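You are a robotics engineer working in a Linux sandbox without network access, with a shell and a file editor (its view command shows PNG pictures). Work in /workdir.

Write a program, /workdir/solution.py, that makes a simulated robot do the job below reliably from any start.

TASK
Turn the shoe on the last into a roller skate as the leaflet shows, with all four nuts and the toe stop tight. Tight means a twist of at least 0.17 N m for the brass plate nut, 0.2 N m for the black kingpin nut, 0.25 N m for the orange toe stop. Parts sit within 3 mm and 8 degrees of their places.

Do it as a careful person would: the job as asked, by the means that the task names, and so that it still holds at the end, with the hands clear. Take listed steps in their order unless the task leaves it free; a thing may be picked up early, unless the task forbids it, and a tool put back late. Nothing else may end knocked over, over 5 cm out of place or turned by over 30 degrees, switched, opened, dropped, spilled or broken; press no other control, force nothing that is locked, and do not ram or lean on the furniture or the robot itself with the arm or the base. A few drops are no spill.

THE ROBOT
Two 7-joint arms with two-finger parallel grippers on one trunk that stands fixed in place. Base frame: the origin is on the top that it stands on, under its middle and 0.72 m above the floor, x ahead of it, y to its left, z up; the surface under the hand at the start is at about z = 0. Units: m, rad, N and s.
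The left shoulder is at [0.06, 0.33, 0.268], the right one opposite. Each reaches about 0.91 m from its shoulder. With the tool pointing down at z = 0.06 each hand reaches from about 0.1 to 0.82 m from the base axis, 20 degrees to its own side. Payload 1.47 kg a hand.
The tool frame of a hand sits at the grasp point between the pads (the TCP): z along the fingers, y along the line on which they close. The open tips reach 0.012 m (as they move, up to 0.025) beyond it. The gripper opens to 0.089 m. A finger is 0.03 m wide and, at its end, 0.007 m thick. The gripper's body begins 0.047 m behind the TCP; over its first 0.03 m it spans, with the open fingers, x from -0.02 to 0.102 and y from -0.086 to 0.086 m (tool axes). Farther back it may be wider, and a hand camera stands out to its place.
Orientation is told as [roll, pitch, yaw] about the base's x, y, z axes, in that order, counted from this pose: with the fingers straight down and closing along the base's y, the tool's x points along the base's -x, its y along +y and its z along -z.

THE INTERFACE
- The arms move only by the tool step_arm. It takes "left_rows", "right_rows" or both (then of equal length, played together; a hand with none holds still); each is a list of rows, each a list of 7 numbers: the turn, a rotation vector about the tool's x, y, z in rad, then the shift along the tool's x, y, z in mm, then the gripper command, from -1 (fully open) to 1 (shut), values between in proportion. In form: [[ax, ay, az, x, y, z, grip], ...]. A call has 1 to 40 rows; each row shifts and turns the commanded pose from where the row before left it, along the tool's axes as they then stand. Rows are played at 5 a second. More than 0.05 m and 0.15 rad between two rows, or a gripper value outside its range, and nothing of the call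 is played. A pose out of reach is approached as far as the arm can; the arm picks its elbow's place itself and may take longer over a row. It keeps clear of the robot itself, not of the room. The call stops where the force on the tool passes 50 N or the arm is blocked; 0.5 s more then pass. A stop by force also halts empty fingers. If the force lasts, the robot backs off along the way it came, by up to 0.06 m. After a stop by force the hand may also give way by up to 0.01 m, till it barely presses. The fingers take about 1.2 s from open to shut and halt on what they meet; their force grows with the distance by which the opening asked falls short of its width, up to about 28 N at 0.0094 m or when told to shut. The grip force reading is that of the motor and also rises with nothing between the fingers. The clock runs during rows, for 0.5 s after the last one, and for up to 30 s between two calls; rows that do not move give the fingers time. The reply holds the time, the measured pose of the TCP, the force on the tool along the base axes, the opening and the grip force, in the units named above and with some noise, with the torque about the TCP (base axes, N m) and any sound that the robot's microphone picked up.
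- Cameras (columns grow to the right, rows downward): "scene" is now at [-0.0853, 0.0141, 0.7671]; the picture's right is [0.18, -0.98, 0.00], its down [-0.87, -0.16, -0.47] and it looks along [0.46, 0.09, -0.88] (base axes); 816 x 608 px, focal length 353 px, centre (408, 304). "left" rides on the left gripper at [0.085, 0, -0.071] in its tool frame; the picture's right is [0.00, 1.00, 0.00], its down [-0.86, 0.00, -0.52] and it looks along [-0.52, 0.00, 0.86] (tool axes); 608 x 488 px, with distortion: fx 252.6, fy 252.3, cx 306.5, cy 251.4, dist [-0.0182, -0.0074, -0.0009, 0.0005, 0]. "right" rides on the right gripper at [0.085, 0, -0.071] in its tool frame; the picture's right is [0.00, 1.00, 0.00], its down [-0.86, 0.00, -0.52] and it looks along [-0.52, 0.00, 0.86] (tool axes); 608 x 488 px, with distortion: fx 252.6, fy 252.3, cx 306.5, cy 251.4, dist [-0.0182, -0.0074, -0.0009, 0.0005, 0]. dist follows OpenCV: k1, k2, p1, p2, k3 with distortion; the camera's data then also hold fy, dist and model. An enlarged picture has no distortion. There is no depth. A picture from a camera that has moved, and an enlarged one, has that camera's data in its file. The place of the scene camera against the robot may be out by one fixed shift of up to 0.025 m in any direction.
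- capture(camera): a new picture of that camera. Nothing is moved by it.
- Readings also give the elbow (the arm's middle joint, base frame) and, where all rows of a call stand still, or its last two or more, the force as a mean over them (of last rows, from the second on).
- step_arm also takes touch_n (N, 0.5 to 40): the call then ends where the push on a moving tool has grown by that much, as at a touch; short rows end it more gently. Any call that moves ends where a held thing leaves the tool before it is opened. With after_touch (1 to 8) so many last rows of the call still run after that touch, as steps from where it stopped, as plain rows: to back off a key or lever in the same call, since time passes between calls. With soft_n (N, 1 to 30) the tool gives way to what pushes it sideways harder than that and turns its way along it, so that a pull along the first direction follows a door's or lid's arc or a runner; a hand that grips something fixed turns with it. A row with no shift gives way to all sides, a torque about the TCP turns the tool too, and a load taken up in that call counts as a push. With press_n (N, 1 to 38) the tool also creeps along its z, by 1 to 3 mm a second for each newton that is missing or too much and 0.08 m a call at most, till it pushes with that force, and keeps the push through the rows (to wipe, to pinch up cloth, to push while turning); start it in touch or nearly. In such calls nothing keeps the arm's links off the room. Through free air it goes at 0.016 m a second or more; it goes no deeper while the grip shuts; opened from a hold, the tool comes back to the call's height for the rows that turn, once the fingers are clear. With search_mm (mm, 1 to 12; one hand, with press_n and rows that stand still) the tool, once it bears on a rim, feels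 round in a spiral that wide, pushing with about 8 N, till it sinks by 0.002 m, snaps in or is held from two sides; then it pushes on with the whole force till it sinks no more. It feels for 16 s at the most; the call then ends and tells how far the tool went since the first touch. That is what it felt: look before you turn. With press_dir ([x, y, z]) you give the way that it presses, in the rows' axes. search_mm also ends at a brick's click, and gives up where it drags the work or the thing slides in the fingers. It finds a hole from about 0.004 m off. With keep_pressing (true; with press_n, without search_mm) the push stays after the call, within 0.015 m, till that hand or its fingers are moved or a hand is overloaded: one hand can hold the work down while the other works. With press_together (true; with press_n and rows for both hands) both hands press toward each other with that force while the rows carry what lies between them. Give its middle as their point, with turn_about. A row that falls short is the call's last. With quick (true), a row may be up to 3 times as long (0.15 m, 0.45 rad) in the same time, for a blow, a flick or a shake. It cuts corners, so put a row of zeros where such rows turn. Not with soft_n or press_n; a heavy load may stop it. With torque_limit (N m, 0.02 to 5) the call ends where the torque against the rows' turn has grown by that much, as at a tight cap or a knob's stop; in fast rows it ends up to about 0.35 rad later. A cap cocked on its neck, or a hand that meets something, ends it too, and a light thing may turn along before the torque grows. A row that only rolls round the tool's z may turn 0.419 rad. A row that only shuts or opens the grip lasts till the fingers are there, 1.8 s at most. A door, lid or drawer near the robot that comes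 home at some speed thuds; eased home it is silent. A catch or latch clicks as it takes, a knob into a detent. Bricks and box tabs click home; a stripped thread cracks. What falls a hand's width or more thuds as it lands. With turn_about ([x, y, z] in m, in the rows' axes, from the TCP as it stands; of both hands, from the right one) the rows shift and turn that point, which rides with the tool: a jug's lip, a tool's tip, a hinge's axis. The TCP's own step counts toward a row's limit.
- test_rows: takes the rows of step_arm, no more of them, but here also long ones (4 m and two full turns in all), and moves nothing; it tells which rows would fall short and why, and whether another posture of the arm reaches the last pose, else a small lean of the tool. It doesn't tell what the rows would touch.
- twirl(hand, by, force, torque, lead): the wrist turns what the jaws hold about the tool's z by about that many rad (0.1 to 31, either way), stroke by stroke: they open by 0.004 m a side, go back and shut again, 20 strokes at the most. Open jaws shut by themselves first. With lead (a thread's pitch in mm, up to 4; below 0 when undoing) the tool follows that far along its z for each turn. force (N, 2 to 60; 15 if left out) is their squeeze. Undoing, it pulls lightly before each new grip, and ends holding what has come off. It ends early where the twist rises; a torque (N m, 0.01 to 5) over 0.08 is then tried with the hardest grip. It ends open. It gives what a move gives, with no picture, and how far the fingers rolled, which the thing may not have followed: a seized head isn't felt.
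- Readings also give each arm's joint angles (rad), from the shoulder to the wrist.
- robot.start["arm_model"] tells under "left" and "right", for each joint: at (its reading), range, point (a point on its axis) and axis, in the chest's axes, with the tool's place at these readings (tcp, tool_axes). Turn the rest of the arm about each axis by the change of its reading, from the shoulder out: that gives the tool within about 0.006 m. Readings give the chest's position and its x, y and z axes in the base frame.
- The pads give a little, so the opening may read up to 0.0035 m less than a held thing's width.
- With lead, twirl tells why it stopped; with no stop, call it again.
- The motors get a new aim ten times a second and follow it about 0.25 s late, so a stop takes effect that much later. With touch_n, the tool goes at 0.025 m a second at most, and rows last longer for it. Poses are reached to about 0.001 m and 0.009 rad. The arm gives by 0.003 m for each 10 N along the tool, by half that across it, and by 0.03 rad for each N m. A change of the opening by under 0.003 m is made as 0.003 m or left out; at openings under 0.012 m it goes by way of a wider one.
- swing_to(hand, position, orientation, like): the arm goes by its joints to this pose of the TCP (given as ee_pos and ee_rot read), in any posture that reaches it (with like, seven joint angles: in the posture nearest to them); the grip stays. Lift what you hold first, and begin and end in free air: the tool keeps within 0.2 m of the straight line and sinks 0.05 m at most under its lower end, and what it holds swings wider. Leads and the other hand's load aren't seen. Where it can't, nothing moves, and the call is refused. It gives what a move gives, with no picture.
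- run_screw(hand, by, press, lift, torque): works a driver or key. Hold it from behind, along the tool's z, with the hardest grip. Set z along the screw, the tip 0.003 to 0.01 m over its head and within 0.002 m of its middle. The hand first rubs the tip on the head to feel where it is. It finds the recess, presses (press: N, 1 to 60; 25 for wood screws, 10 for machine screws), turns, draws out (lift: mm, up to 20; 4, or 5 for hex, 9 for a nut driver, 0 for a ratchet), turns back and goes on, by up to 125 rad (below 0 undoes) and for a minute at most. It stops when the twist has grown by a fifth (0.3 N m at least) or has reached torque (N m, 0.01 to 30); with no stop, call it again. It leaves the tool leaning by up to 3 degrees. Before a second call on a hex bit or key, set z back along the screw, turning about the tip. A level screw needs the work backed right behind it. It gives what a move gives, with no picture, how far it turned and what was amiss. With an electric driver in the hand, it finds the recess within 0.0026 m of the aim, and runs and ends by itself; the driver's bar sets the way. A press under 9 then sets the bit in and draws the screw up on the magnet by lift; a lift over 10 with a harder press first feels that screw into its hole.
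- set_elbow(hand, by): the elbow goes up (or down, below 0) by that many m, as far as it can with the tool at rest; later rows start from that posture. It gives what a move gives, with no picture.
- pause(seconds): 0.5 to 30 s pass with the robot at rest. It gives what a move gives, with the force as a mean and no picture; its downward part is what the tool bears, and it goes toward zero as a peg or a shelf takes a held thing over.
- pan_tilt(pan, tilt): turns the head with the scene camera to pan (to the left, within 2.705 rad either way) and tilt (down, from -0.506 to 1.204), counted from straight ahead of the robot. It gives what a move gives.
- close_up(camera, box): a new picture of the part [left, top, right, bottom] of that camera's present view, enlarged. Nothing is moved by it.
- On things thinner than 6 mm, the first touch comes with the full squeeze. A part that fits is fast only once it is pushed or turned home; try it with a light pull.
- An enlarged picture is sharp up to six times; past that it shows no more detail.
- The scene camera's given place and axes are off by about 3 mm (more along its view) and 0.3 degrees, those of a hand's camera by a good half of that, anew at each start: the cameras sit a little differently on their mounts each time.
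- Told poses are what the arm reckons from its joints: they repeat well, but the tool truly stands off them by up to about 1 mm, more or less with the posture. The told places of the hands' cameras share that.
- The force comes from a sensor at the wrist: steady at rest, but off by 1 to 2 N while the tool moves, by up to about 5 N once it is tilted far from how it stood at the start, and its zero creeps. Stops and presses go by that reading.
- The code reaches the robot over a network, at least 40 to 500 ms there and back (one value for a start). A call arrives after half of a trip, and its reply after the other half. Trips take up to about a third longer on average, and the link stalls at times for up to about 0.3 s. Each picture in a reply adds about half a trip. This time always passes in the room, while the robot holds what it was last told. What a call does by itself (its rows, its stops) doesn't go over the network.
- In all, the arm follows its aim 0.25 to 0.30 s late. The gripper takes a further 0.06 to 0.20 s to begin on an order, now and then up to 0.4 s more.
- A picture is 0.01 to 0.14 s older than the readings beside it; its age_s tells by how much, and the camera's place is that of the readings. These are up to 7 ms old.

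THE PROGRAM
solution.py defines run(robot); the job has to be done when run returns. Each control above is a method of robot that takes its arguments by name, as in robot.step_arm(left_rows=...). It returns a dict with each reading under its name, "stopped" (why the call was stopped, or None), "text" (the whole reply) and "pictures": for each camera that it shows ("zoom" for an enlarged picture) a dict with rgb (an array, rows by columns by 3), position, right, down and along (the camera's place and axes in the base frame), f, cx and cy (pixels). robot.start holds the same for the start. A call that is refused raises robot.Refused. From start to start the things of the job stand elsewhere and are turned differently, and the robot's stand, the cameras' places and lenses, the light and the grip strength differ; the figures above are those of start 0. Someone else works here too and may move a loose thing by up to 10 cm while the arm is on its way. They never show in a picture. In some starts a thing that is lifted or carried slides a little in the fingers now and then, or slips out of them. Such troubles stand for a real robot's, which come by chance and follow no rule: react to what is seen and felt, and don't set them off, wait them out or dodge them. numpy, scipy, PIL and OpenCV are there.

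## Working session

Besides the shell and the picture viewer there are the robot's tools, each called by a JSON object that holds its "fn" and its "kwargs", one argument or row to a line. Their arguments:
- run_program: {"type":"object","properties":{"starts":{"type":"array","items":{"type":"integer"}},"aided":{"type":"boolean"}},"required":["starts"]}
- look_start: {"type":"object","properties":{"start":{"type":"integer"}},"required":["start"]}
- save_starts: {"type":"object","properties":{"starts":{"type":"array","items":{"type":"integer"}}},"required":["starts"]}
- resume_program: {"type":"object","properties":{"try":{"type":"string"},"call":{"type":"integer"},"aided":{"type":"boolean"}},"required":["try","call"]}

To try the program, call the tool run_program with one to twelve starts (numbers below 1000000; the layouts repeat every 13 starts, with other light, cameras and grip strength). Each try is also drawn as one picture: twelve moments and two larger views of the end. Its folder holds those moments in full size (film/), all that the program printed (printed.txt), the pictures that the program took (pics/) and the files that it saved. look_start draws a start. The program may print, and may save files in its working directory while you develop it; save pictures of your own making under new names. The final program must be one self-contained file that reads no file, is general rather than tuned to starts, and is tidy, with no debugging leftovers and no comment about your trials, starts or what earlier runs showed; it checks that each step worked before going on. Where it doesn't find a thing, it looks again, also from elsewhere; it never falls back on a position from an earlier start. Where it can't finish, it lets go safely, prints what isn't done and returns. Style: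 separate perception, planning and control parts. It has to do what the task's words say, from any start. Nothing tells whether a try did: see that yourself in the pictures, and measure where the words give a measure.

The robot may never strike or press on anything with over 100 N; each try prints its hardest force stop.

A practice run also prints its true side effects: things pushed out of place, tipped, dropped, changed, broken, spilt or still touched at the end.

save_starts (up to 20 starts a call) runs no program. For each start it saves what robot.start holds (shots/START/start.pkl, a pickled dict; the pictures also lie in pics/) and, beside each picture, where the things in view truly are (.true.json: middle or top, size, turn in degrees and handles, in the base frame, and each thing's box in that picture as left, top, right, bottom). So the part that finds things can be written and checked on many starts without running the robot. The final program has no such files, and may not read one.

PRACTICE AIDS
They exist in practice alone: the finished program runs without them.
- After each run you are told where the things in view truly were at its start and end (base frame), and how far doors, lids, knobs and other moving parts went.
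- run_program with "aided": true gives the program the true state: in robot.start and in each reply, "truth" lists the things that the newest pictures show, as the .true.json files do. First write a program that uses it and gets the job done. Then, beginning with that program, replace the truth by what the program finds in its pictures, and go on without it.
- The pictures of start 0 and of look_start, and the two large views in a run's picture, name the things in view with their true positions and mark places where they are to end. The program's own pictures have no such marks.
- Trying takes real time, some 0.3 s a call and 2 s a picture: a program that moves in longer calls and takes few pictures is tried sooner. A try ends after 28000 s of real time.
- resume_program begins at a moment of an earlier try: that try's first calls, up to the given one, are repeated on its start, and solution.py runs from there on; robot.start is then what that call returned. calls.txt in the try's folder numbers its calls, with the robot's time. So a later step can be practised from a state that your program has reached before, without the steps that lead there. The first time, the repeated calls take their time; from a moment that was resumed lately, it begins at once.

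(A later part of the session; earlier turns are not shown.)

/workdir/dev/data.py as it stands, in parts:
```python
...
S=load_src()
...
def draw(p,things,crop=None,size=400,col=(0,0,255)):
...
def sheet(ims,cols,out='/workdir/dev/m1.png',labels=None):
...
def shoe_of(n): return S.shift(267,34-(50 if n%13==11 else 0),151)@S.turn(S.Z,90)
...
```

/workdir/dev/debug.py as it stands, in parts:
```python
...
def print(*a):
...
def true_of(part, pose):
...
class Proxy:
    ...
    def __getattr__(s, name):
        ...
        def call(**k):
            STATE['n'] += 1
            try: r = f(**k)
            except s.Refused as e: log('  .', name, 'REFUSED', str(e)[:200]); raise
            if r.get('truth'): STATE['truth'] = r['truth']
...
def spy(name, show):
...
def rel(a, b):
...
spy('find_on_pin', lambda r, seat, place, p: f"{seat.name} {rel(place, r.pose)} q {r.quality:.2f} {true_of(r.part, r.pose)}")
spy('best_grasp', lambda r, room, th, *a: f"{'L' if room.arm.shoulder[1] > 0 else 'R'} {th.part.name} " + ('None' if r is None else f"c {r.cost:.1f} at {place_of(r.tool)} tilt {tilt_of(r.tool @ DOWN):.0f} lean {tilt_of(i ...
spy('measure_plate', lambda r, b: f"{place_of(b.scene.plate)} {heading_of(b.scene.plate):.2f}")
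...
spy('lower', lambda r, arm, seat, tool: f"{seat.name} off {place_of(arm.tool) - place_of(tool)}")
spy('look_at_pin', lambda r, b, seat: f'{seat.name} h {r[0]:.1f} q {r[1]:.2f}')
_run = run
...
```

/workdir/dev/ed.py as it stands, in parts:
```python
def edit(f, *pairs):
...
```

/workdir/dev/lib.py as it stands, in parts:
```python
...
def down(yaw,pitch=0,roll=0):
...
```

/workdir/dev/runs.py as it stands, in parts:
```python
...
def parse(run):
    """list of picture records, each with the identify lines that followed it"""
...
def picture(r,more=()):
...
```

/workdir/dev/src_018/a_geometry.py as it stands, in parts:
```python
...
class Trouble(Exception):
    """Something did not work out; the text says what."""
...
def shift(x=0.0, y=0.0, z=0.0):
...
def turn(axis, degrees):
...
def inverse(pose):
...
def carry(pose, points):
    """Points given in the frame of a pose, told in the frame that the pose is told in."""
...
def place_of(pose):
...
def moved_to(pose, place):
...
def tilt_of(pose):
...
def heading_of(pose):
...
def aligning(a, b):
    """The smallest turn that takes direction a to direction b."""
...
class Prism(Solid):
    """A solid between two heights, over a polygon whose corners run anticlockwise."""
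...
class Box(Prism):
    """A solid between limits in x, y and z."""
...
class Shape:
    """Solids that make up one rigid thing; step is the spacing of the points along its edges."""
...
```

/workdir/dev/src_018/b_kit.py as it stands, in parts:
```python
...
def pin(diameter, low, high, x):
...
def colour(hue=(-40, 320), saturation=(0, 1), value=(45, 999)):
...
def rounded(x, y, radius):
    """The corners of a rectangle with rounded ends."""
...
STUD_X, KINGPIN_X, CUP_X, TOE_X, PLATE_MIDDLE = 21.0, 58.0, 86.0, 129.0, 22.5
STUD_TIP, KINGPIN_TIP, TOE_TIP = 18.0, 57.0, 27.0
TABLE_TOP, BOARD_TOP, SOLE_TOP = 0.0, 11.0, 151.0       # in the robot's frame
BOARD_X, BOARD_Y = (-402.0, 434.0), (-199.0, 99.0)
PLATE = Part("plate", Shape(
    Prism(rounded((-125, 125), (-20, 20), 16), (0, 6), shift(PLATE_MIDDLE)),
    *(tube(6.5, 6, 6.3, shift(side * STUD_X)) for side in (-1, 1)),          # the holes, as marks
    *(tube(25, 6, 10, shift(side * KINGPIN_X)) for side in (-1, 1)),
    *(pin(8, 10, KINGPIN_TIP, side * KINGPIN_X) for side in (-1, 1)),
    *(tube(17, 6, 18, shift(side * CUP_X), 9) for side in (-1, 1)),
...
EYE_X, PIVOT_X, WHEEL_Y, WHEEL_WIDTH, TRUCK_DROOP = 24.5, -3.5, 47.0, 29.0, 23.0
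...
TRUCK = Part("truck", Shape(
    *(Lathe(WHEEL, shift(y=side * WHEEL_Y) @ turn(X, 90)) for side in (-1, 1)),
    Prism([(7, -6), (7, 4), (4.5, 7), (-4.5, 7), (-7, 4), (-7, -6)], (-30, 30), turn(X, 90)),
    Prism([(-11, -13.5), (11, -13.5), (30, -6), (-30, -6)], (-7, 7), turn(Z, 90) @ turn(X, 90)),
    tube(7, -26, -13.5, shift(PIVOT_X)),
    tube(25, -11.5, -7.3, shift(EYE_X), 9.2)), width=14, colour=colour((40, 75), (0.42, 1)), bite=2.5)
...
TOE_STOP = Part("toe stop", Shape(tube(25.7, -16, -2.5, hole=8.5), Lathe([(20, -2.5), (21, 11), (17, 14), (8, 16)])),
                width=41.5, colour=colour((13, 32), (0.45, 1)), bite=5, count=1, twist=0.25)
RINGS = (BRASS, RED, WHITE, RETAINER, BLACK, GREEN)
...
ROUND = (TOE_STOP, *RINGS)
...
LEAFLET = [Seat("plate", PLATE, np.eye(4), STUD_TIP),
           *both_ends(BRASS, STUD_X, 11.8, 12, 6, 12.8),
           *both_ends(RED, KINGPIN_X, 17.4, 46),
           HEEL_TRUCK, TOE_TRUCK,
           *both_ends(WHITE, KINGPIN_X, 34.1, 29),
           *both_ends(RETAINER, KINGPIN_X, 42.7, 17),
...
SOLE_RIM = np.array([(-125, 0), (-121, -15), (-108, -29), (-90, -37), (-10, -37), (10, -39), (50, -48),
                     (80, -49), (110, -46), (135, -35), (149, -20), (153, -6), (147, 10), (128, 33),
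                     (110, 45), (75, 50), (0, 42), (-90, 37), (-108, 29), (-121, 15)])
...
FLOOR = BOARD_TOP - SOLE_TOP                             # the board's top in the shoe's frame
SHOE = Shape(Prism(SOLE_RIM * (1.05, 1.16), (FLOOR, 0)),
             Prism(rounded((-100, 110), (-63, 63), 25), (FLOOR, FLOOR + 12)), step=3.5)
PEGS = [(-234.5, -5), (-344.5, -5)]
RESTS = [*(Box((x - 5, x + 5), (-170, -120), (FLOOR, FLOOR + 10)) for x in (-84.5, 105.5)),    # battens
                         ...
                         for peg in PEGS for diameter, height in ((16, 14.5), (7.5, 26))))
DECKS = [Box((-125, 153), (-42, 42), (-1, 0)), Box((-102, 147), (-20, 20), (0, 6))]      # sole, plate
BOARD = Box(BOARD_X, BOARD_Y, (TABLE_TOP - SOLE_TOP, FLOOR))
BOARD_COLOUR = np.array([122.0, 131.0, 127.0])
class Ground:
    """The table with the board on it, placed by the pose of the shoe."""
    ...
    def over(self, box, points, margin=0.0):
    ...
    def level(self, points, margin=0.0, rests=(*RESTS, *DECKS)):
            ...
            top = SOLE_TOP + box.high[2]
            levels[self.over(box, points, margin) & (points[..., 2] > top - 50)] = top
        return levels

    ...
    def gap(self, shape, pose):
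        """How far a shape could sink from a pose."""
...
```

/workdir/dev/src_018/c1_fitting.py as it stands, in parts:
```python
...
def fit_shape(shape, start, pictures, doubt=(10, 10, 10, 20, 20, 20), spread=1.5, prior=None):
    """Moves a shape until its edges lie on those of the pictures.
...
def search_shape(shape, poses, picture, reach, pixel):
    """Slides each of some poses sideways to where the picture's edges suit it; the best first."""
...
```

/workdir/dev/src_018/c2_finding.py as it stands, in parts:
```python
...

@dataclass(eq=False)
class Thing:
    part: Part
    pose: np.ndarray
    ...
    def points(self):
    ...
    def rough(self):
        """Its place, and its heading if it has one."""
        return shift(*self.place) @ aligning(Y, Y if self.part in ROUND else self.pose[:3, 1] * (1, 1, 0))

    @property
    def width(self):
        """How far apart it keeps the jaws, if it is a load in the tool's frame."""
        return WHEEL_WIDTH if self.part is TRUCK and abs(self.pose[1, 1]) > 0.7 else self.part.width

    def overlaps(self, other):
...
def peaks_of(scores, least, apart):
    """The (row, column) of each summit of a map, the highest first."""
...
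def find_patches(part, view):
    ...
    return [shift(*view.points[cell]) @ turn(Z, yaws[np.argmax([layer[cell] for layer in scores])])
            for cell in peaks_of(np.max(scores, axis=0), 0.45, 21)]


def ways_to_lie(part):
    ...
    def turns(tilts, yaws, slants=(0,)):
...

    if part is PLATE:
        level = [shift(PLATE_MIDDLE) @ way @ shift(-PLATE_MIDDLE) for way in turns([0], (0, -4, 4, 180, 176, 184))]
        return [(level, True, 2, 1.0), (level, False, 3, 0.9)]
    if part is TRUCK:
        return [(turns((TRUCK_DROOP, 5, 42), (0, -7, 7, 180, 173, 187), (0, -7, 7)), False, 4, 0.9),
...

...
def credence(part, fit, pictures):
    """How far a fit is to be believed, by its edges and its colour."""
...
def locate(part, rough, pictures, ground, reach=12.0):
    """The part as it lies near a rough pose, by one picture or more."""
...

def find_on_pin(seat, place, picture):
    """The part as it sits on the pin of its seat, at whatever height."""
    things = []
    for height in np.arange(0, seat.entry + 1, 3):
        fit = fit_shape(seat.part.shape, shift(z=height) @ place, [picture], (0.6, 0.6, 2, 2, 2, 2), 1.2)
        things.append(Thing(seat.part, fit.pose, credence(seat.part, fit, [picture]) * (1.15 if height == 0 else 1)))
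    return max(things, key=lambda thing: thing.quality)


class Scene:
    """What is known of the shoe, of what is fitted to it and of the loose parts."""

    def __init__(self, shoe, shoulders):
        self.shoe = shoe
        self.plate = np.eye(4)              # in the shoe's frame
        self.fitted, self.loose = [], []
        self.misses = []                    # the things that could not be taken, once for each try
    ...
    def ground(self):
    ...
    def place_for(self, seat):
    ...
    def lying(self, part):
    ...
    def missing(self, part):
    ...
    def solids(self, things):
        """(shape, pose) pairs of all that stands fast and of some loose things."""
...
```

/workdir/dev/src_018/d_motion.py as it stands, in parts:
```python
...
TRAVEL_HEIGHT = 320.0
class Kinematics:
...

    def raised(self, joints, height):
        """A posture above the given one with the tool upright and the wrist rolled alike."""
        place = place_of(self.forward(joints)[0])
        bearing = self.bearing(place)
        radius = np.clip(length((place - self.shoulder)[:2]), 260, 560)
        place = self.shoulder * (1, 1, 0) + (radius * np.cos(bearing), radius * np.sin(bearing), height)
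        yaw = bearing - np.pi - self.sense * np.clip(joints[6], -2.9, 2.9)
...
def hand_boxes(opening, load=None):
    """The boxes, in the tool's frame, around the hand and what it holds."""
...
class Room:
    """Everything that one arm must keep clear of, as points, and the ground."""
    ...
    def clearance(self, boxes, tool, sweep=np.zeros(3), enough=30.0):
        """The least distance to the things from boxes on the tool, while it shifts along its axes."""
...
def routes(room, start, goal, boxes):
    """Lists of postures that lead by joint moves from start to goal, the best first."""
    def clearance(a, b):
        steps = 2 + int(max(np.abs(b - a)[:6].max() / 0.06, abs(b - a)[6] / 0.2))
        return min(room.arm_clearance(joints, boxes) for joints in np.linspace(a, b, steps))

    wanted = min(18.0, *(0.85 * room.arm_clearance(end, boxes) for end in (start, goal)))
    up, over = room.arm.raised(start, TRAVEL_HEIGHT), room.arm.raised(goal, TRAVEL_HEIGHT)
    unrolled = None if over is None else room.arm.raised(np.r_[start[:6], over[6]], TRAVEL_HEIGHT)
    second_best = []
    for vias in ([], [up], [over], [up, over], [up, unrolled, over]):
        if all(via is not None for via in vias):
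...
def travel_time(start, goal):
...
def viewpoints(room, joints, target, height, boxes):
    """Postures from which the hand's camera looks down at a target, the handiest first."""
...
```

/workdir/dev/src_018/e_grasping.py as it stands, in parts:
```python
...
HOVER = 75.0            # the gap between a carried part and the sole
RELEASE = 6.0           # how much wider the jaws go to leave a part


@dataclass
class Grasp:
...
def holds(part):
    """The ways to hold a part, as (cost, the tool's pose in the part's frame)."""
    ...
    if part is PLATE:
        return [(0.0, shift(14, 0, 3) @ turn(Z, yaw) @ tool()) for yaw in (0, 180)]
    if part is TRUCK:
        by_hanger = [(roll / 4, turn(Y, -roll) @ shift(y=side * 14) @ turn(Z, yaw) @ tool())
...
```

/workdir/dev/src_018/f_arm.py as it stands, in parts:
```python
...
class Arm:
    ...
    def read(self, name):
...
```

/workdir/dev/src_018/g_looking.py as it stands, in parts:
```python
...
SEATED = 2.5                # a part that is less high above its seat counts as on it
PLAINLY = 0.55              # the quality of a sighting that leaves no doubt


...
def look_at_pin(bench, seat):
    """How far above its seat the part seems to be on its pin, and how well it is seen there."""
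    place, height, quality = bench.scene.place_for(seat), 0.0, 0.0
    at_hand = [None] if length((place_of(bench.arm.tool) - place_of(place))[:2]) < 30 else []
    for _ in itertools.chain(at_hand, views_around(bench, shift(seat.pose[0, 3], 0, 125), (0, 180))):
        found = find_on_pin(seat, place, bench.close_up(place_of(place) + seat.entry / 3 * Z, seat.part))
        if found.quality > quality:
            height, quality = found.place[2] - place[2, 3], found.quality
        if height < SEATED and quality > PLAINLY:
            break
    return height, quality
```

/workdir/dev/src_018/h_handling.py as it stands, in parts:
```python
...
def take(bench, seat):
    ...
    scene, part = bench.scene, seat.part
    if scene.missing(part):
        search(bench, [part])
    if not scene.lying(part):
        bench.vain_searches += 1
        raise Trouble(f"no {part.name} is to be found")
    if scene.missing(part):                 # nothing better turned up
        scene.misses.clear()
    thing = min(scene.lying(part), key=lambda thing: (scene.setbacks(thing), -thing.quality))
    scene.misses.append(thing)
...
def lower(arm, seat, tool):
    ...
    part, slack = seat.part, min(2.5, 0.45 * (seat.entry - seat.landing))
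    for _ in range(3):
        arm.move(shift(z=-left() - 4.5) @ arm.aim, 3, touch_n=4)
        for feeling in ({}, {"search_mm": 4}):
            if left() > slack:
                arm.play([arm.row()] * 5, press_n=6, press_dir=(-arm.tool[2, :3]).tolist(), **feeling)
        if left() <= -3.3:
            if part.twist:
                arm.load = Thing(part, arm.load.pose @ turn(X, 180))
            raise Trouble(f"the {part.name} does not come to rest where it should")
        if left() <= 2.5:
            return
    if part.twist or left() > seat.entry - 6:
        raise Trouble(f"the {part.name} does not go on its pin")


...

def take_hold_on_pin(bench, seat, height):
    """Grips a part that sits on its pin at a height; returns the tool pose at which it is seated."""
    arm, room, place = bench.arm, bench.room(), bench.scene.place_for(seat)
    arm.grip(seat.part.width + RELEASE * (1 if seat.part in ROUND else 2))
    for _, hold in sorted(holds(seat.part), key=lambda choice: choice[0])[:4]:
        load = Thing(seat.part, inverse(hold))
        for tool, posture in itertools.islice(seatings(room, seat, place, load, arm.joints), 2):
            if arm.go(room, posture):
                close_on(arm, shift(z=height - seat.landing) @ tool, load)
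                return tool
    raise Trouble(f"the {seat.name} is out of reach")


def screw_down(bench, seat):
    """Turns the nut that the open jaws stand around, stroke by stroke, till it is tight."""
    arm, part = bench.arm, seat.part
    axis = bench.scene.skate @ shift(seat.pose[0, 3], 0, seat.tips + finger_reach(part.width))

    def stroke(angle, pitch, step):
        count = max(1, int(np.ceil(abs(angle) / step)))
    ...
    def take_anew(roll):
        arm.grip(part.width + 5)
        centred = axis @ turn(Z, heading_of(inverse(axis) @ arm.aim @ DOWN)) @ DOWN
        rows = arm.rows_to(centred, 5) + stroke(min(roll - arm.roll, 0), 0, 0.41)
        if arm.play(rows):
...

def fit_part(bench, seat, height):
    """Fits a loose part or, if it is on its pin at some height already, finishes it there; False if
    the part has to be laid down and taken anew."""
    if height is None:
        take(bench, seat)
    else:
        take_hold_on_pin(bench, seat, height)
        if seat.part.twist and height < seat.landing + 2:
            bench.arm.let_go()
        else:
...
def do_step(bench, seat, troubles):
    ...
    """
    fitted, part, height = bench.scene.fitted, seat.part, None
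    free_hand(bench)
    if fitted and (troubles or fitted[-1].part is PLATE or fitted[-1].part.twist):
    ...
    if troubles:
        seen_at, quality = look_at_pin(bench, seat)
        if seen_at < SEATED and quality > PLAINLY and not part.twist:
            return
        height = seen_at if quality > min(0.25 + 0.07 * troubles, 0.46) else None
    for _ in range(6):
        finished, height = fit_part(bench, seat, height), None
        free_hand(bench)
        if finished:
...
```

```bash
cd /workdir/dev; cat ed.py; cat > e_a.py <<'E'
from ed import edit
edit('b_kit.py',
("colour=colour((13, 32), (0.45, 1))","colour=colour((12, 40), (0.47, 1))"),
("""SHOE = Shape(Prism(SOLE_RIM * (1.05, 1.16), (FLOOR, 0)),
             Prism(rounded((-100, 110), (-63, 63), 25), (FLOOR, FLOOR + 12)), step=3.5)
""","""SHOE = Shape(Prism(SOLE_RIM * (1.05, 1.14), (-62, 0)), Prism(SOLE_RIM * (0.97, 0.9), (-88, -62)),
             Prism(rounded((-112, 85), (-34, 34), 30), (FLOOR, -88)),
             Prism(rounded((-101, 101), (-63, 63), 22), (FLOOR, FLOOR + 12)), step=3.5)
"""),
("""DECKS = [Box((-125, 153), (-42, 42), (-1, 0)), Box((-102, 147), (-20, 20), (0, 6))]      # sole, plate
""","""DECKS = [Box((-125, 153), (-42, 42), (-1, 0)), Box((-102, 147), (-20, 20), (0, 6)),      # sole, plate
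         Box((-94, 94), (-56, 56), (FLOOR, FLOOR + 12))]                                 # the last's foot
"""),
("""            levels[self.over(box, points, margin) & (points[..., 2] > top - 50)] = top
""","""            levels = np.maximum(levels, top * (self.over(box, points, margin) & (points[..., 2] > top - 50)))
"""),
("""STUD_TIP, KINGPIN_TIP, TOE_TIP = 18.0, 57.0, 27.0
""","""STUD_TIP, KINGPIN_TIP, TOE_TIP, KINGPIN_WIDTH = 18.0, 57.0, 27.0, 8.0
"""),
("*(pin(8, 10, KINGPIN_TIP,","*(pin(KINGPIN_WIDTH, 10, KINGPIN_TIP,"),
)
edit('c2_finding.py',
("""        return WHEEL_WIDTH if self.part is TRUCK and abs(self.pose[1, 1]) > 0.7 else self.part.width
""","""        along_y = abs(self.pose[1, 1]) > 0.7
        return {(TRUCK, True): WHEEL_WIDTH, (PLATE, False): KINGPIN_WIDTH}.get((self.part, along_y), self.part.width)
"""),
("""        level = [shift(PLATE_MIDDLE) @ way @ shift(-PLATE_MIDDLE) for way in turns([0], (0, -4, 4, 180, 176, 184))]
        return [(level, True, 2, 1.0), (level, False, 3, 0.9)]
""","""        level, rolled = ([shift(PLATE_MIDDLE) @ way @ shift(-PLATE_MIDDLE)
                          for way in turns([0], (0, -4, 4, 180, 176, 184), slants)] for slants in ([0], [-17, 17]))
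        return [(level, True, 2, 1.0), (level, False, 3, 0.9), (rolled, False, 3, 0.9)]
"""),
)
edit('e_grasping.py',
("""        return [(0.0, shift(14, 0, 3) @ turn(Z, yaw) @ tool()) for yaw in (0, 180)]
""","""        by_edges = [(0.0, shift(14, 0, 3) @ turn(Z, yaw) @ tool()) for yaw in (0, 180)]
        by_kingpin = [(2.0 + 2 * (side < 0), shift(side * KINGPIN_X, 0, 30) @ turn(Z, yaw) @ turn(Y, lean)
                       @ tool(0, 0, KINGPIN_WIDTH)) for side in (1, -1) for yaw in (-90, 90) for lean in range(-60, 61, 10)]
        return by_edges + by_kingpin
"""),
)
E
python3 e_a.py; cat > t_a.py <<'E'
from runs import *
ims=[];lab=[]
recs={r['call']:r for r in parse('018_start61')}
for c in (218,818,829): ims.append(draw(picture(recs[c]),[(S.SHOE,shoe_of(56))],crop=1.15,size=420)); lab.append(str(c))
g=S.Ground(shoe_of(60))
rs=[r for r in parse('018_start60') if any('-> plate' in i for i in r['ids']) and r['call']>140]
for k,r in enumerate(rs[:9]):
    p=picture(r); t=time.time(); th=S.locate(S.PLATE,S.shift(375,24,20)@S.turn(S.Z,88),[p],g,15)
    print(r['call'],S.carry(th.pose,(22.5,0,28.5)),'tilt %.0f hd %.0f q %.2f'%(S.tilt_of(th.pose),S.heading_of(th.pose),th.quality),'%.1fs'%(time.time()-t))
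    if k<3: ims.append(draw(p,[(S.PLATE.shape,th.pose)],crop=1.1,size=420)); lab.append(str(r['call']))
sheet(ims,3,labels=lab)
E
python3 t_a.py
```

```text
def edit(f, *pairs):
    p='/workdir/'+(f if '/' in f else 'src/'+f); s=open(p).read()
    for a,b in pairs:
        assert s.count(a)==1,(f,s.count(a),a)
        s=s.replace(a,b)
    open(p,'w').write(s)
151 [368.8  46.5  45.5] tilt 16 hd 88 q 0.76 1.5s
157 [368.9  46.4  45.6] tilt 16 hd 88 q 0.75 1.4s
164 [369.   46.6  45.3] tilt 16 hd 88 q 0.66 1.4s
557 [369.1  46.5  45.5] tilt 17 hd 88 q 0.62 1.4s
564 [369.   46.8  45.9] tilt 17 hd 88 q 0.64 1.4s
929 [368.9  46.8  45.9] tilt 16 hd 88 q 0.57 1.2s
940 [369.3  46.9  45. ] tilt 16 hd 88 q 0.64 1.3s
1334 [368.9  46.4  45.8] tilt 16 hd 88 q 0.73 1.3s
1341 [368.9  46.7  45.2] tilt 16 hd 88 q 0.63 1.7s
```

View /workdir/dev/m1.png

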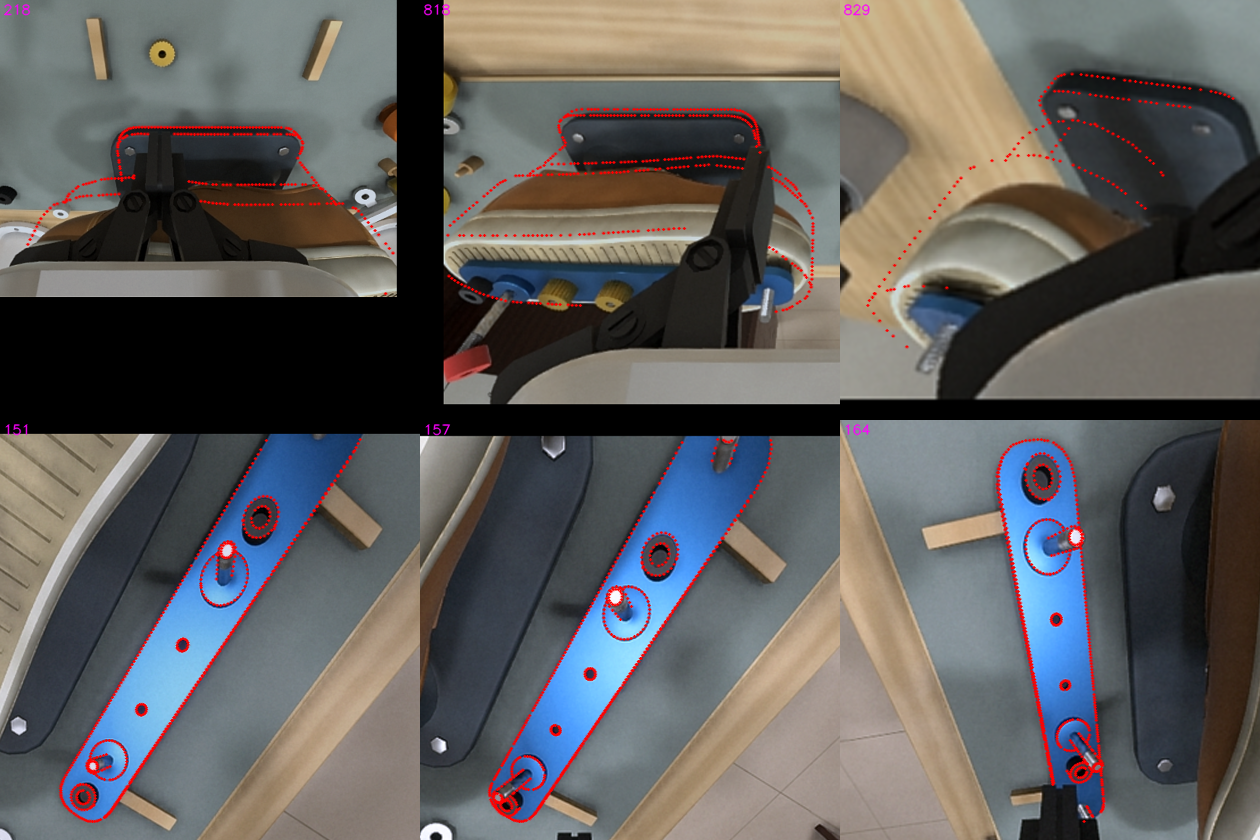

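```bash
cd /workdir/dev; cat > e_a.py <<'E'
from ed import edit
edit('c2_finding.py',
("""        return shift(*self.place) @ aligning(Y, Y if self.part in ROUND else self.pose[:3, 1] * (1, 1, 0))
""","""        lengthwise = {PLATE: X, TRUCK: Y}.get(self.part, Z)
        heading = Z if self.part in ROUND else self.pose[:3, :3] @ lengthwise * (1, 1, 0)
        return shift(*self.place) @ aligning(lengthwise, heading)
"""),
("""        level, rolled = ([shift(PLATE_MIDDLE) @ way @ shift(-PLATE_MIDDLE)
                          for way in turns([0], (0, -4, 4, 180, 176, 184), slants)] for slants in ([0], [-17, 17]))
        return [(level, True, 2, 1.0), (level, False, 3, 0.9), (rolled, False, 3, 0.9)]
""","""        level, *rolled = ([shift(PLATE_MIDDLE) @ way @ shift(-PLATE_MIDDLE)
                           for way in turns([0], (0, -4, 4, 180, 176, 184), {-slant, slant})] for slant in (0, 17, 108))
        return [(level, True, 2, 1.0), *((ways, False, 3, 0.9) for ways in (level, *rolled))]
"""),
("""for cell in peaks_of(np.max(scores, axis=0), 0.45, 21)]""","""for cell in peaks_of(np.max(scores, axis=0), 0.3 if part is PLATE else 0.45, 21)]"""),
('''def find_on_pin(seat, place, picture):
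    """The part as it sits on the pin of its seat, at whatever height."""
    things = []
    for height in np.arange(0, seat.entry + 1, 3):
        fit = fit_shape(seat.part.shape, shift(z=height) @ place, [picture], (0.6, 0.6, 2, 2, 2, 2), 1.2)
        things.append(Thing(seat.part, fit.pose, credence(seat.part, fit, [picture]) * (1.15 if height == 0 else 1)))
    return max(things, key=lambda thing: thing.quality)
''','''def find_on_pin(seat, place, picture):
    """The part as it sits on the pin of its seat: at whatever height, or else cocked on the tip."""
    def sighting(start, doubt, spread, trust=1.0):
        fit = fit_shape(part.shape, start, [picture], doubt, spread)
        return Thing(part, fit.pose, trust * credence(part, fit, [picture]))

    part = seat.part
    things = [sighting(shift(z=height) @ place, (0.6, 0.6, 2, 2, 2, 2), 1.2, 1 if height else 1.15)
              for height in np.arange(0, seat.entry + 1, 3)]
    if part in ROUND and max(thing.quality for thing in things) < FAINTLY:
        tip = shift(z=seat.entry - 5) @ place
        cocked = [sighting(tip @ turn(Z, yaw) @ turn(Y, 25) @ shift(3), (2, 2, 3, 10, 10, 10), 2)
                  for yaw in range(0, 360, 45)]
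        things += [thing for thing in cocked if thing.quality > PLAINLY]
    return max(things, key=lambda thing: thing.quality)
'''),
("""@dataclass(eq=False)
class Thing:
""","""FAINTLY, PLAINLY = 0.29, 0.55       # the quality of a sighting that just counts, and of a sure one


@dataclass(eq=False)
class Thing:
"""),
)
edit('e_grasping.py',
("""        by_kingpin = [(2.0 + 2 * (side < 0), shift(side * KINGPIN_X, 0, 30) @ turn(Z, yaw) @ turn(Y, lean)
                       @ tool(0, 0, KINGPIN_WIDTH)) for side in (1, -1) for yaw in (-90, 90) for lean in range(-60, 61, 10)]
""","""        by_kingpin = [(3 - side + abs(aside) / 8,
                       shift(side * KINGPIN_X, 0, 30) @ turn(Z, yaw) @ turn(Y, lean) @ tool(aside, 0, KINGPIN_WIDTH))
                      for side in (1, -1) for yaw in (-90, 90) for lean in range(-60, 61, 10) for aside in (0, -8, 8)]
"""),
)
edit('g_looking.py',
("""PLAINLY = 0.55              # the quality of a sighting that leaves no doubt
""",""),
('''    """How far above its seat the part seems to be on its pin, and how well it is seen there."""
    place, height, quality = bench.scene.place_for(seat), 0.0, 0.0
''','''    """The best sighting of the part on its pin, and how far above its seat that is."""
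    place = bench.scene.place_for(seat)
    seen, height = Thing(seat.part, place, 0.0), 0.0
'''),
("""        if found.quality > quality:
            height, quality = found.place[2] - place[2, 3], found.quality
        if height < SEATED and quality > PLAINLY:
            break
    return height, quality
""","""        if found.quality > seen.quality:
            seen, height = found, found.place[2] - place[2, 3]
        if height < SEATED and seen.quality > PLAINLY:
            break
    return seen, height
"""),
)
edit('h_handling.py',
("""    if scene.missing(part):
        search(bench, [part])
    if not scene.lying(part):
        bench.vain_searches += 1
        raise Trouble(f"no {part.name} is to be found")
    if scene.missing(part):                 # nothing better turned up
        scene.misses.clear()
""","""    search(bench, [part])
    if scene.missing(part):                 # nothing better turned up
        bench.vain_searches += 1
        scene.misses.clear()
    if not scene.lying(part):
        raise Trouble(f"no {part.name} is to be found")
"""),
("""    for _ in range(3):
        arm.move(shift(z=-left() - 4.5) @ arm.aim, 3, touch_n=4)
        for feeling in ({}, {"search_mm": 4}):
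            if left() > slack:
                arm.play([arm.row()] * 5, press_n=6, press_dir=(-arm.tool[2, :3]).tolist(), **feeling)
        if left() <= -3.3:
            if part.twist:
                arm.load = Thing(part, arm.load.pose @ turn(X, 180))
            raise Trouble(f"the {part.name} does not come to rest where it should")
        if left() <= 2.5:
            return
    if part.twist or left() > seat.entry - 6:
        raise Trouble(f"the {part.name} does not go on its pin")
""","""    def sink():
        if left() > -4:
            arm.move(shift(z=-left() - 4.5) @ arm.aim, 3, touch_n=4)

    part, slack = seat.part, min(2.5, 0.45 * (seat.entry - seat.landing))
    for _ in range(3):
        sink()
        for feeling in ({}, {"search_mm": 4}):
            if left() > slack:
                arm.play([arm.row()] * 5, press_n=6, press_dir=(-arm.tool[2, :3]).tolist(), **feeling)
                if part.twist and left() <= slack:
                    arm.move(shift(z=1.5) @ arm.aim)
                    sink()
        if left() <= -3.3:
            if part.twist:
                arm.load = Thing(part, arm.load.pose @ turn(X, 180))
            raise Trouble(f"the {part.name} does not come to rest where it should")
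        if left() <= 2.5:
            return
    if part.twist or left() > seat.entry - 6:
        raise Trouble(f"the {part.name} does not go on its pin")
"""),
('''def take_hold_on_pin(bench, seat, height):
    """Grips a part that sits on its pin at a height; returns the tool pose at which it is seated."""
    arm, room, place = bench.arm, bench.room(), bench.scene.place_for(seat)
    arm.grip(seat.part.width + RELEASE * (1 if seat.part in ROUND else 2))
    for _, hold in sorted(holds(seat.part), key=lambda choice: choice[0])[:4]:
        load = Thing(seat.part, inverse(hold))
        for tool, posture in itertools.islice(seatings(room, seat, place, load, arm.joints), 2):
            if arm.go(room, posture):
                close_on(arm, shift(z=height - seat.landing) @ tool, load)
                return tool
    raise Trouble(f"the {seat.name} is out of reach")
''','''def take_hold_on_pin(bench, seat, seen):
    """Grips a part where it was seen on its pin."""
    arm, room, part = bench.arm, bench.room(), seat.part
    place = moved_to(bench.scene.place_for(seat), seen.place - seat.landing * Z)
    arm.grip(part.width + RELEASE * (1 if part in ROUND and tilt_of(seen.pose) < 10 else 2))
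    for _, hold in sorted(holds(part), key=lambda choice: choice[0])[:8]:
        load = Thing(part, inverse(hold))
        for tool, posture in itertools.islice(seatings(room, seat, place, load, arm.joints), 2):
            if arm.go(room, posture):
                close_on(arm, tool, load)
                return
    raise Trouble(f"the {seat.name} is out of reach")
'''),
('''    """Turns the nut that the open jaws stand around, stroke by stroke, till it is tight."""
''','''    """Turns the nut that the open jaws stand around, stroke by stroke, till it is tight.

    A nut that never gets tight is kept in the jaws, and taken to be upside down.
    """
'''),
("""    arm.grip(part.width + 5)
    raise Trouble(f"the {seat.name} does not get tight")
""","""    arm.load = Thing(part, inverse(arm.tool) @ bench.scene.place_for(seat) @ turn(X, 180))
    raise Trouble(f"the {seat.name} does not get tight")
"""),
('''def fit_part(bench, seat, height):
    """Fits a loose part or, if it is on its pin at some height already, finishes it there; False if
    the part has to be laid down and taken anew."""
    if height is None:
        take(bench, seat)
    else:
        take_hold_on_pin(bench, seat, height)
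        if seat.part.twist and height < seat.landing + 2:
''','''def fit_part(bench, seat, on_pin):
    """Fits a loose part, or finishes the one that was seen on the pin; False if the part has to be
    laid down and taken anew."""
    if on_pin is None:
        take(bench, seat)
    else:
        take_hold_on_pin(bench, seat, on_pin)
        height = on_pin.place[2] - bench.scene.place_for(seat)[2, 3]
        if seat.part.twist and height < seat.landing + 2 and tilt_of(on_pin.pose) < 10:
'''),
("""    fitted, part, height = bench.scene.fitted, seat.part, None
""","""    fitted, part, on_pin = bench.scene.fitted, seat.part, None
"""),
("""        seen_at, quality = look_at_pin(bench, seat)
        if seen_at < SEATED and quality > PLAINLY and not part.twist:
            return
        height = seen_at if quality > min(0.25 + 0.07 * troubles, 0.46) else None
""","""        seen, height = look_at_pin(bench, seat)
        if height < SEATED and seen.quality > PLAINLY and not part.twist:
            return
        on_pin = seen if seen.quality > min(0.25 + 0.07 * troubles, 0.46) else None
"""),
("""        finished, height = fit_part(bench, seat, height), None
""","""        finished, on_pin = fit_part(bench, seat, on_pin), None
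"""),
("""            seen_at, quality = look_at_pin(bench, seat)
            if seen_at < SEATED and quality > 0.29:
""","""            seen, height = look_at_pin(bench, seat)
            if height < SEATED and seen.quality > FAINTLY:
"""),
)
edit('dev/debug.py',("f'{seat.name} h {r[0]:.1f} q {r[1]:.2f}'","f'{seat.name} h {r[1]:.1f} q {r[0].quality:.2f}'"),
("            STATE['n'] += 1\n","            STATE['n'] += 1\n            if STATE['t'] > STATE.get('limit', 2700): raise TimeoutError('dev time limit')\n"))
E
python3 e_a.py; cat t_pin.py | head -40
```

```text
import re,sys,glob,collections,numpy as np
D=collections.defaultdict(list)
for f in sorted(glob.glob(f'/workdir/runs/01[4-9]_start*/log.txt')+glob.glob('/workdir/runs/02*_start*/log.txt')):
    for l in open(f):
        m=re.search(r'find_on_pin (.*?)( at the \w+)? \[(.*?)\] \[.*?\] q (\S+) ERR \[(.*?)\]',l)
        if m:
            e=np.array([float(x) for x in m[5].split()]); D[m[1],bool(np.linalg.norm(e[:2])<8)].append((float(m[4]),float(m[3].split()[2]),e[2]))
for k in sorted(D):
    v=np.array(D[k]); print(k,len(v),'q',np.percentile(v[:,0],[0,10,50,100]).round(2),'h',np.percentile(v[:,1],[0,50,90,100]).round(1),'errz',np.percentile(v[:,2],[0,50,100]).round(1) if k[1] else '')
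```

```bash
cd /workdir/dev; cat > e_a.py <<'E'
from ed import edit
edit('h_handling.py',
("""    search(bench, [part])
    if scene.missing(part):                 # nothing""","""    if scene.missing(part):
        search(bench, [part])
    if scene.missing(part):                 # nothing"""))
edit('d_motion.py',
("""    def raised(self, joints, height):
""","""    def raised(self, joints, farthest=560):
"""),
("260, 560)","260, farthest)"),
("radius * np.sin(bearing), height)","radius * np.sin(bearing), TRAVEL_HEIGHT)"),
('''    """Lists of postures that lead by joint moves from start to goal, the best first."""
''','''    """Lists of postures that lead by joint moves from start to goal, the best first.

    Drawing the hand in as it rises keeps a load away from the table's edge.
    """
'''),
("""    up, over = room.arm.raised(start, TRAVEL_HEIGHT), room.arm.raised(goal, TRAVEL_HEIGHT)
    unrolled = None if over is None else room.arm.raised(np.r_[start[:6], over[6]], TRAVEL_HEIGHT)
""","""    drawn_in, up, over = room.arm.raised(start, 320), room.arm.raised(start), room.arm.raised(goal)
    unrolled = None if over is None else room.arm.raised(np.r_[start[:6], over[6]])
"""),
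("for vias in ([], [up], [over], [up, over], [up, unrolled, over]):","for vias in ([], [drawn_in], [up], [over], [drawn_in, over], [up, over], [up, unrolled, over]):"),
("""    drawn_in, up, over = room.arm.raised(start, 320), room.arm.raised(start), room.arm.raised(goal)
""","""    up, over, drawn_in = room.arm.raised(start), room.arm.raised(goal), room.arm.raised(start, 320)
    if up is not None and drawn_in is not None and travel_time(up, drawn_in) < 0.1:
        drawn_in = None
"""),
)
E
python3 e_a.py; grep -n 'raised(' ../src/*.py | cut -c1-60
cat > t_a.py <<'E'
from runs import *
# cocked ring on the kingpin, and false alarms on all logged pin checks
seats={s.name:s for s in S.LEAFLET}
import collections
res=collections.defaultdict(list)
for run in sorted(os.listdir('/workdir/runs')):
    if not run.startswith(('017','018')): continue
    try: recs=parse(run)
    except Exception: continue
    k=0
    for r in recs:
        for i in r['ids']:
            m=re.match(r'find_on_pin (.*?) \[(.*?)\] \[.*?\] q (\S+)',i)
            if m and float(m[3])<0.29 and seats[m[1]].part in S.ROUND:
                k+=1
                if k>10: continue
                seat=seats[m[1]]; place=shoe_of(r['n'])@S.shift(0,0,0)@seat.pose
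                p=picture(r,[(s.part.shape,shoe_of(r['n'])@s.pose) for s in S.LEAFLET[:S.LEAFLET.index(seat)]])
                S.PLAINLY=0
                th=S.find_on_pin(seat,place,p); res[seat.part.name].append((round(th.quality,2),run[-2:],r['call']))
                if run.endswith('61') and 'red' in m[1] and k<6: print(run,r['call'],th.place,S.tilt_of(th.pose).round(),round(th.quality,2))
for k,v in res.items(): print(k,len(v),sorted(v)[::-1][:5] if 'red' not in k else sorted(x for x in v if x[1]!='61')[::-1][:4])
E
python3 t_a.py
```

```text
../src/d_motion.py:94:    def raised(self, joints, farthest=
../src/d_motion.py:169:    up, over, drawn_in = room.arm.rai
../src/d_motion.py:172:    unrolled = None if over is None e
018_start61 306 [270.8 -23.5 207.5] 19.0 0.24
018_start61 308 [269.4 -21.3 207.5] 33.0 0.22
brass nut 60 [(np.float64(0.21), '58', 216), (np.float64(0.21), '50', 251), (np.float64(0.2), '58', 309), (np.float64(0.2), '56', 193), (np.float64(0.2), '50', 364)]
white cushion 6 [(np.float64(0.52), '43', 468), (np.float64(0.25), '64', 490), (np.float64(0.22), '43', 470), (np.float64(0.18), '55', 397), (np.float64(0.18), '55', 395)]
red cushion 23 [(np.float64(0.04), '63', 356), (np.float64(0.04), '59', 304), (np.float64(0.04), '59', 254), (np.float64(0.04), '46', 285)]
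toe stop 9 [(np.float64(0.03), '59', 674), (np.float64(0.03), '47', 809), (np.float64(0.02), '47', 919), (np.float64(0.02), '47', 866), (np.float64(0.02), '47', 864)]
black nut 6 [(np.float64(0.16), '51', 693), (np.float64(0.15), '51', 682), (np.float64(0.1), '56', 620), (np.float64(0.09), '56', 622), (np.float64(0.09), '51', 691)]
```

```bash
cd /workdir/dev; cat > t_a.py <<'E'
from runs import *
seat=S.LEAFLET[3]; ims=[]
for r in parse('018_start61'):
    if r['call'] in (306,308):
        place=shoe_of(61)@seat.pose
        p=picture(r,[(s.part.shape,shoe_of(61)@s.pose) for s in S.LEAFLET[:3]])
        tip=S.shift(z=seat.entry-5)@place; out=[]
        for tilt in (25,35,45):
          for dz in (0,4):
            for yaw in range(0,360,30):
                st=S.shift(z=dz)@tip@S.turn(S.Z,yaw)@S.turn(S.Y,tilt)@S.shift(3)
                f=S.fit_shape(seat.part.shape,st,[p],(3,3,3,15,15,15),2); out.append((S.credence(seat.part,f,[p]),tilt,dz,yaw,f.pose))
        out.sort(key=lambda o:-o[0])
        for o in out[:4]: print(r['call'],'%.2f'%o[0],o[1:4],S.place_of(o[4]),S.tilt_of(o[4]).round(),o[4][:3,2]*10)
        ims.append(draw(p,[(seat.part.shape,out[0][4])],crop=1.8,size=400))
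sheet(ims,2)
E
python3 t_a.py; grep -A3 'FORCED DROP red' ../runs/018_start61/log.txt | head -2 | cut -c1-150;  grep 'find_on_pin red' ../runs/018_start61/log.txt | head -2
```

```text
306 0.35 (25, 4, 300) [271.6 -23.9 211.3] 34.0 [4.1 3.7 8.3]
306 0.34 (45, 0, 300) [270.8 -23.  206.7] 47.0 [5.1 5.3 6.8]
306 0.33 (35, 4, 300) [272.  -23.2 211.2] 38.0 [4.5 4.3 7.9]
306 0.31 (45, 4, 300) [271.9 -22.7 210.1] 55.0 [5.8 5.7 5.8]
308 0.27 (45, 0, 180) [267.5 -27.4 208.3] 54.0 [-0.7 -8.1  5.9]
308 0.27 (45, 4, 210) [268.1 -25.6 211.4] 51.0 [ 0.1 -7.7  6.3]
308 0.26 (45, 4, 180) [267.4 -25.7 211. ] 55.0 [-0.8 -8.1  5.8]
308 0.25 (35, 0, 120) [267.6 -25.1 208.1] 51.0 [-7.  -3.3  6.4]
[297 582] ## FORCED DROP red cushion at the heel [269.  -25.  231.5]
[298 583]   . step_ l 1  [269.8 -27.2 253.7] [ -0.   0. -90.] F [ 0.  -0.5 -0.1] Tz 0.02 w 38.1 j7 2.6 
[306 598] find_on_pin red cushion at the heel [-0.1 -0.  40.8] [-0.2  0.5 -0. ] q 0.13 ERR [-2.1 -3.2  0.2] true tilt 47 yaw 13.0 cpu 0.7
[308 604] find_on_pin red cushion at the heel [ 0.1  0.  34.9] [-0.2 -0.4  0. ] q 0.17 ERR [-2.2 -3.  -5.7] true tilt 47 yaw 13.0 cpu 0.7
```

View /workdir/dev/m1.png

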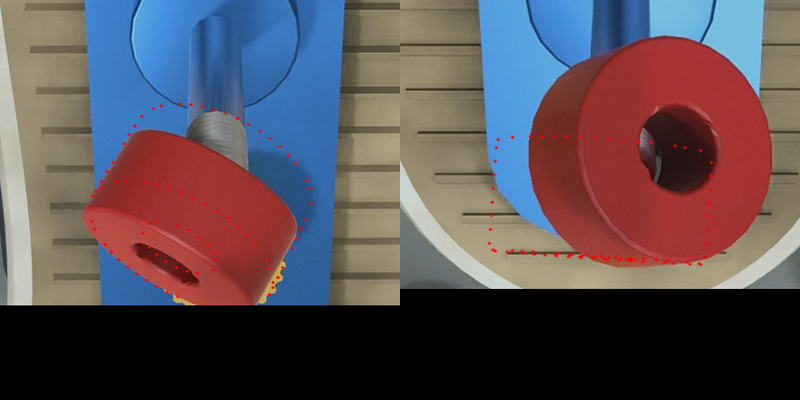

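```bash
cd /workdir/dev; cat > e_a.py <<'E'
from ed import edit
import re
p='/workdir/src/c2_finding.py'; s=open(p).read()
a=s.index('def find_on_pin'); b=s.index('class Scene')
s=s[:a]+'''def find_on_pin(seat, place, picture):
    """The part as it sits on the pin of its seat, at whatever height."""
    things = []
    for height in np.arange(0, seat.entry + 1, 3):
        fit = fit_shape(seat.part.shape, shift(z=height) @ place, [picture], (0.6, 0.6, 2, 2, 2, 2), 1.2)
        things.append(Thing(seat.part, fit.pose, credence(seat.part, fit, [picture]) * (1.15 if height == 0 else 1)))
    return max(things, key=lambda thing: thing.quality)


def find_on_tip(part, tip, picture):
    """A round part as it hangs cocked on the tip of a pin."""
    poses = [tip @ turn(Z, yaw) @ turn(Y, tilt) for yaw in range(0, 360, 20) for tilt in (22, 45)]
    fits = [fit_shape(part.shape, start.pose, [picture], (3, 3, 3, 12, 12, 12), 1.5)
            for start in search_shape(part.shape, poses, picture, 8, 0.6)[:4]]
    return max((Thing(part, fit.pose, credence(part, fit, [picture])) for fit in fits), key=lambda thing: thing.quality)


'''+s[b:]
open(p,'w').write(s)
edit('g_looking.py',
("""    seen, height = Thing(seat.part, place, 0.0), 0.0
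""","""    tip = shift(z=seat.entry - 5) @ place
    seen, height = Thing(seat.part, place, 0.0), 0.0
"""),
("""        if found.quality > seen.quality:
""","""        if max(found.quality, seen.quality) < FAINTLY and seat.part in ROUND:
            cocked = find_on_tip(seat.part, tip, bench.close_up(place_of(tip), seat.part))
            found = cocked if cocked.quality > PLAINLY else found
        if found.quality > seen.quality:
"""))
edit('dev/debug.py',("spy('best_grasp'","spy('find_on_tip', lambda r, part, tip, p: f\"{rel(tip, r.pose)} q {r.quality:.2f} {true_of(r.part, r.pose)}\")\nspy('best_grasp'"))
E
python3 e_a.py; cat > t_a.py <<'E'
from runs import *
seats={s.name:s for s in S.LEAFLET}
import collections
res=collections.defaultdict(list)
for run in sorted(os.listdir('/workdir/runs')):
    if not run.startswith(('017','018')): continue
    try: recs=parse(run)
    except Exception: continue
    k=0
    for r in recs:
        for i in r['ids']:
            m=re.match(r'find_on_pin (.*?) \[(.*?)\] \[.*?\] q (\S+)',i)
            if m and float(m[3])<0.29 and seats[m[1]].part in S.ROUND:
                k+=1
                if k>10: continue
                seat=seats[m[1]]; place=shoe_of(r['n'])@S.shift(0,0,0)@seat.pose
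                p=picture(r,[(s.part.shape,shoe_of(r['n'])@s.pose) for s in S.LEAFLET[:S.LEAFLET.index(seat)]])
                th=S.find_on_tip(seat.part,S.shift(z=seat.entry-5)@place,p); res[seat.part.name].append((float(round(th.quality,2)),run[-2:],r['call']))
                if run.endswith('61') and 'red' in m[1] and k<9: print(run,r['call'],th.place,S.tilt_of(th.pose).round(),round(th.quality,2))
for k,v in res.items(): print(k,len(v),sorted(v)[::-1][:5] if 'red' not in k else sorted(x for x in v if x[1]!='61')[::-1][:4])
E
python3 t_a.py
```

```text
018_start61 306 [273.  -19.8 208.3] 47.0 0.77
018_start61 308 [272.9 -21.4 208. ] 47.0 0.84
018_start61 693 [273.3 -19.8 207.9] 46.0 0.77
018_start61 695 [273.2 -21.7 208.1] 47.0 0.85
018_start61 1058 [273.  -20.1 208.1] 46.0 0.76
brass nut 60 [(0.23, '61', 167), (0.22, '56', 193), (0.21, '58', 216), (0.21, '56', 178), (0.21, '50', 364)]
white cushion 6 [(0.28, '43', 470), (0.27, '55', 395), (0.19, '64', 492), (0.12, '64', 490), (0.11, '43', 468)]
red cushion 23 [(0.05, '59', 256), (0.04, '46', 285), (0.03, '63', 356), (0.03, '63', 354)]
toe stop 9 [(0.03, '59', 674), (0.03, '47', 919), (0.03, '47', 864), (0.03, '47', 809), (0.03, '47', 755)]
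black nut 6 [(0.38, '56', 622), (0.27, '51', 693), (0.27, '51', 682), (0.18, '51', 691), (0.14, '51', 680)]
```

```bash
cd /workdir/dev; cat > e_a.py <<'E'
from ed import edit
p='/workdir/src/h_handling.py'; s=open(p).read()
a=s.index('def take_hold_on_pin'); b=s.index('def screw_down')
s=s[:a]+'''def take_hold_on_pin(bench, seat, seen):
    """Grips a part where it was seen on its pin."""
    arm, room = bench.arm, bench.room()
    for grasp in grasps_on_pin(room, seen, seat, bench.scene.place_for(seat), arm.joints):
        arm.grip(grasp.opening)
        if arm.go(room, grasp.ready):
            close_on(arm, grasp.tool, grasp.load)
            return
    raise Trouble(f"the {seat.name} is out of reach")


'''+s[b:]
open(p,'w').write(s)
edit('h_handling.py',("tilt_of(on_pin.pose) < 10","tilt_of(on_pin.pose) < COCKED"))
edit('e_grasping.py',("RELEASE = 6.0           # how much wider the jaws go to leave a part\n","RELEASE = 6.0           # how much wider the jaws go to leave a part\nCOCKED = 10.0           # a part that is tilted more on its pin will not slide down\n"))
open('/workdir/src/e_grasping.py','a').write('''

def grasps_on_pin(room, thing, seat, place, joints):
    """The ways to take hold of a part that is on its pin, or hangs cocked on the tip."""
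    if tilt_of(thing.pose) > COCKED:
        yield from filter(None, [best_grasp(room, thing, seat, place, joints)])
    opening = thing.part.width + RELEASE * (1 if thing.part in ROUND else 2)
    for cost, hold in sorted(holds(thing.part), key=lambda choice: choice[0])[:8]:
        load = Thing(thing.part, inverse(hold))
        ways = seatings(room, seat, moved_to(place, thing.place - seat.landing * Z), load, joints)
        yield from (Grasp(tool, load, opening, cost, 0, posture) for tool, posture in itertools.islice(ways, 2))
''')
E
python3 e_a.py; cat > t_near.py <<'E'
from t_chain import *
import multiprocessing as mp
def one(a):
    k,x,y=a; seat=S.LEAFLET[k]; part=seat.part
    sc=S.Scene(shoe_of(n),[a.kinematics.shoulder for a in arms]); sc.fitted=S.LEAFLET[:k]
    pose=S.shift(x,y,30); pose=S.shift(z=-sc.ground.gap(part.shape,pose))@pose
    th=S.Thing(part,pose)
    pts=np.concatenate([S.carry(T,sh.skin) for sh,T in sc.solids([])])
    if S.SHOE.holds(S.carry(S.inverse(sc.shoe),th.points+(0,0,.5))).any(): return '  # '
    res=[]
    for a in sorted(arms,key=lambda a:abs(a.kinematics.shoulder[1]-y)):
        room=S.Room(a.kinematics,sc.ground,sc.solids([])+[(arms[a is arms[0]].parked,np.eye(4))])
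        g=S.best_grasp(room,th,seat,sc.place_for(seat),a.parking)
        if g is not None:
            b=S.hand_boxes(g.load.width,g.load)
            up=min(room.clearance(b[:-1],S.shift(z=z)@g.tool) for z in range(10,200,15))
            view=next(S.viewpoints(room,a.parking,th.place,170,S.hand_boxes(30)),None) is not None
            return '%3.0f%s'%(S.tilt_of(g.tool@S.DOWN),'v' if not view else '!' if up<1 else ' ')
    return '  - '
if __name__=='__main__':
  ys=range(-130,231,24); xs=range(171,380,16)
  for k in map(int,sys.argv[1:]):
    t=time.time()
    with mp.Pool(2) as p: R=p.map(one,[(k,x,y) for x in xs for y in ys])
    print(S.LEAFLET[k].name,'%.0fs'%(time.time()-t)); print('    ',''.join('%4d'%y for y in ys))
    for i,x in enumerate(xs): print(x,' ',''.join(R[i*len(ys):(i+1)*len(ys)]))
E
OMP_NUM_THREADS=1 timeout 550 python3 t_near.py 12
```

```text
(no output)
```

```bash
cd /workdir/dev; cat > t_a.py <<'E'
from t_near import *
for a in ((12,330,161),(12,350,60),(12,190,60),(12,267,200),(12,267,-110)):
    t=time.time(); print(a,one(a),'%.1f'%(time.time()-t),flush=True)
E
OMP_NUM_THREADS=1 timeout 200 python3 t_a.py
```

```text
(12, 330, 161)  30! 20.2
(12, 350, 60)  20  16.0
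(12, 190, 60)   -  71.9
(12, 267, 200)  37! 20.4
(12, 267, -110)  30! 19.9
```

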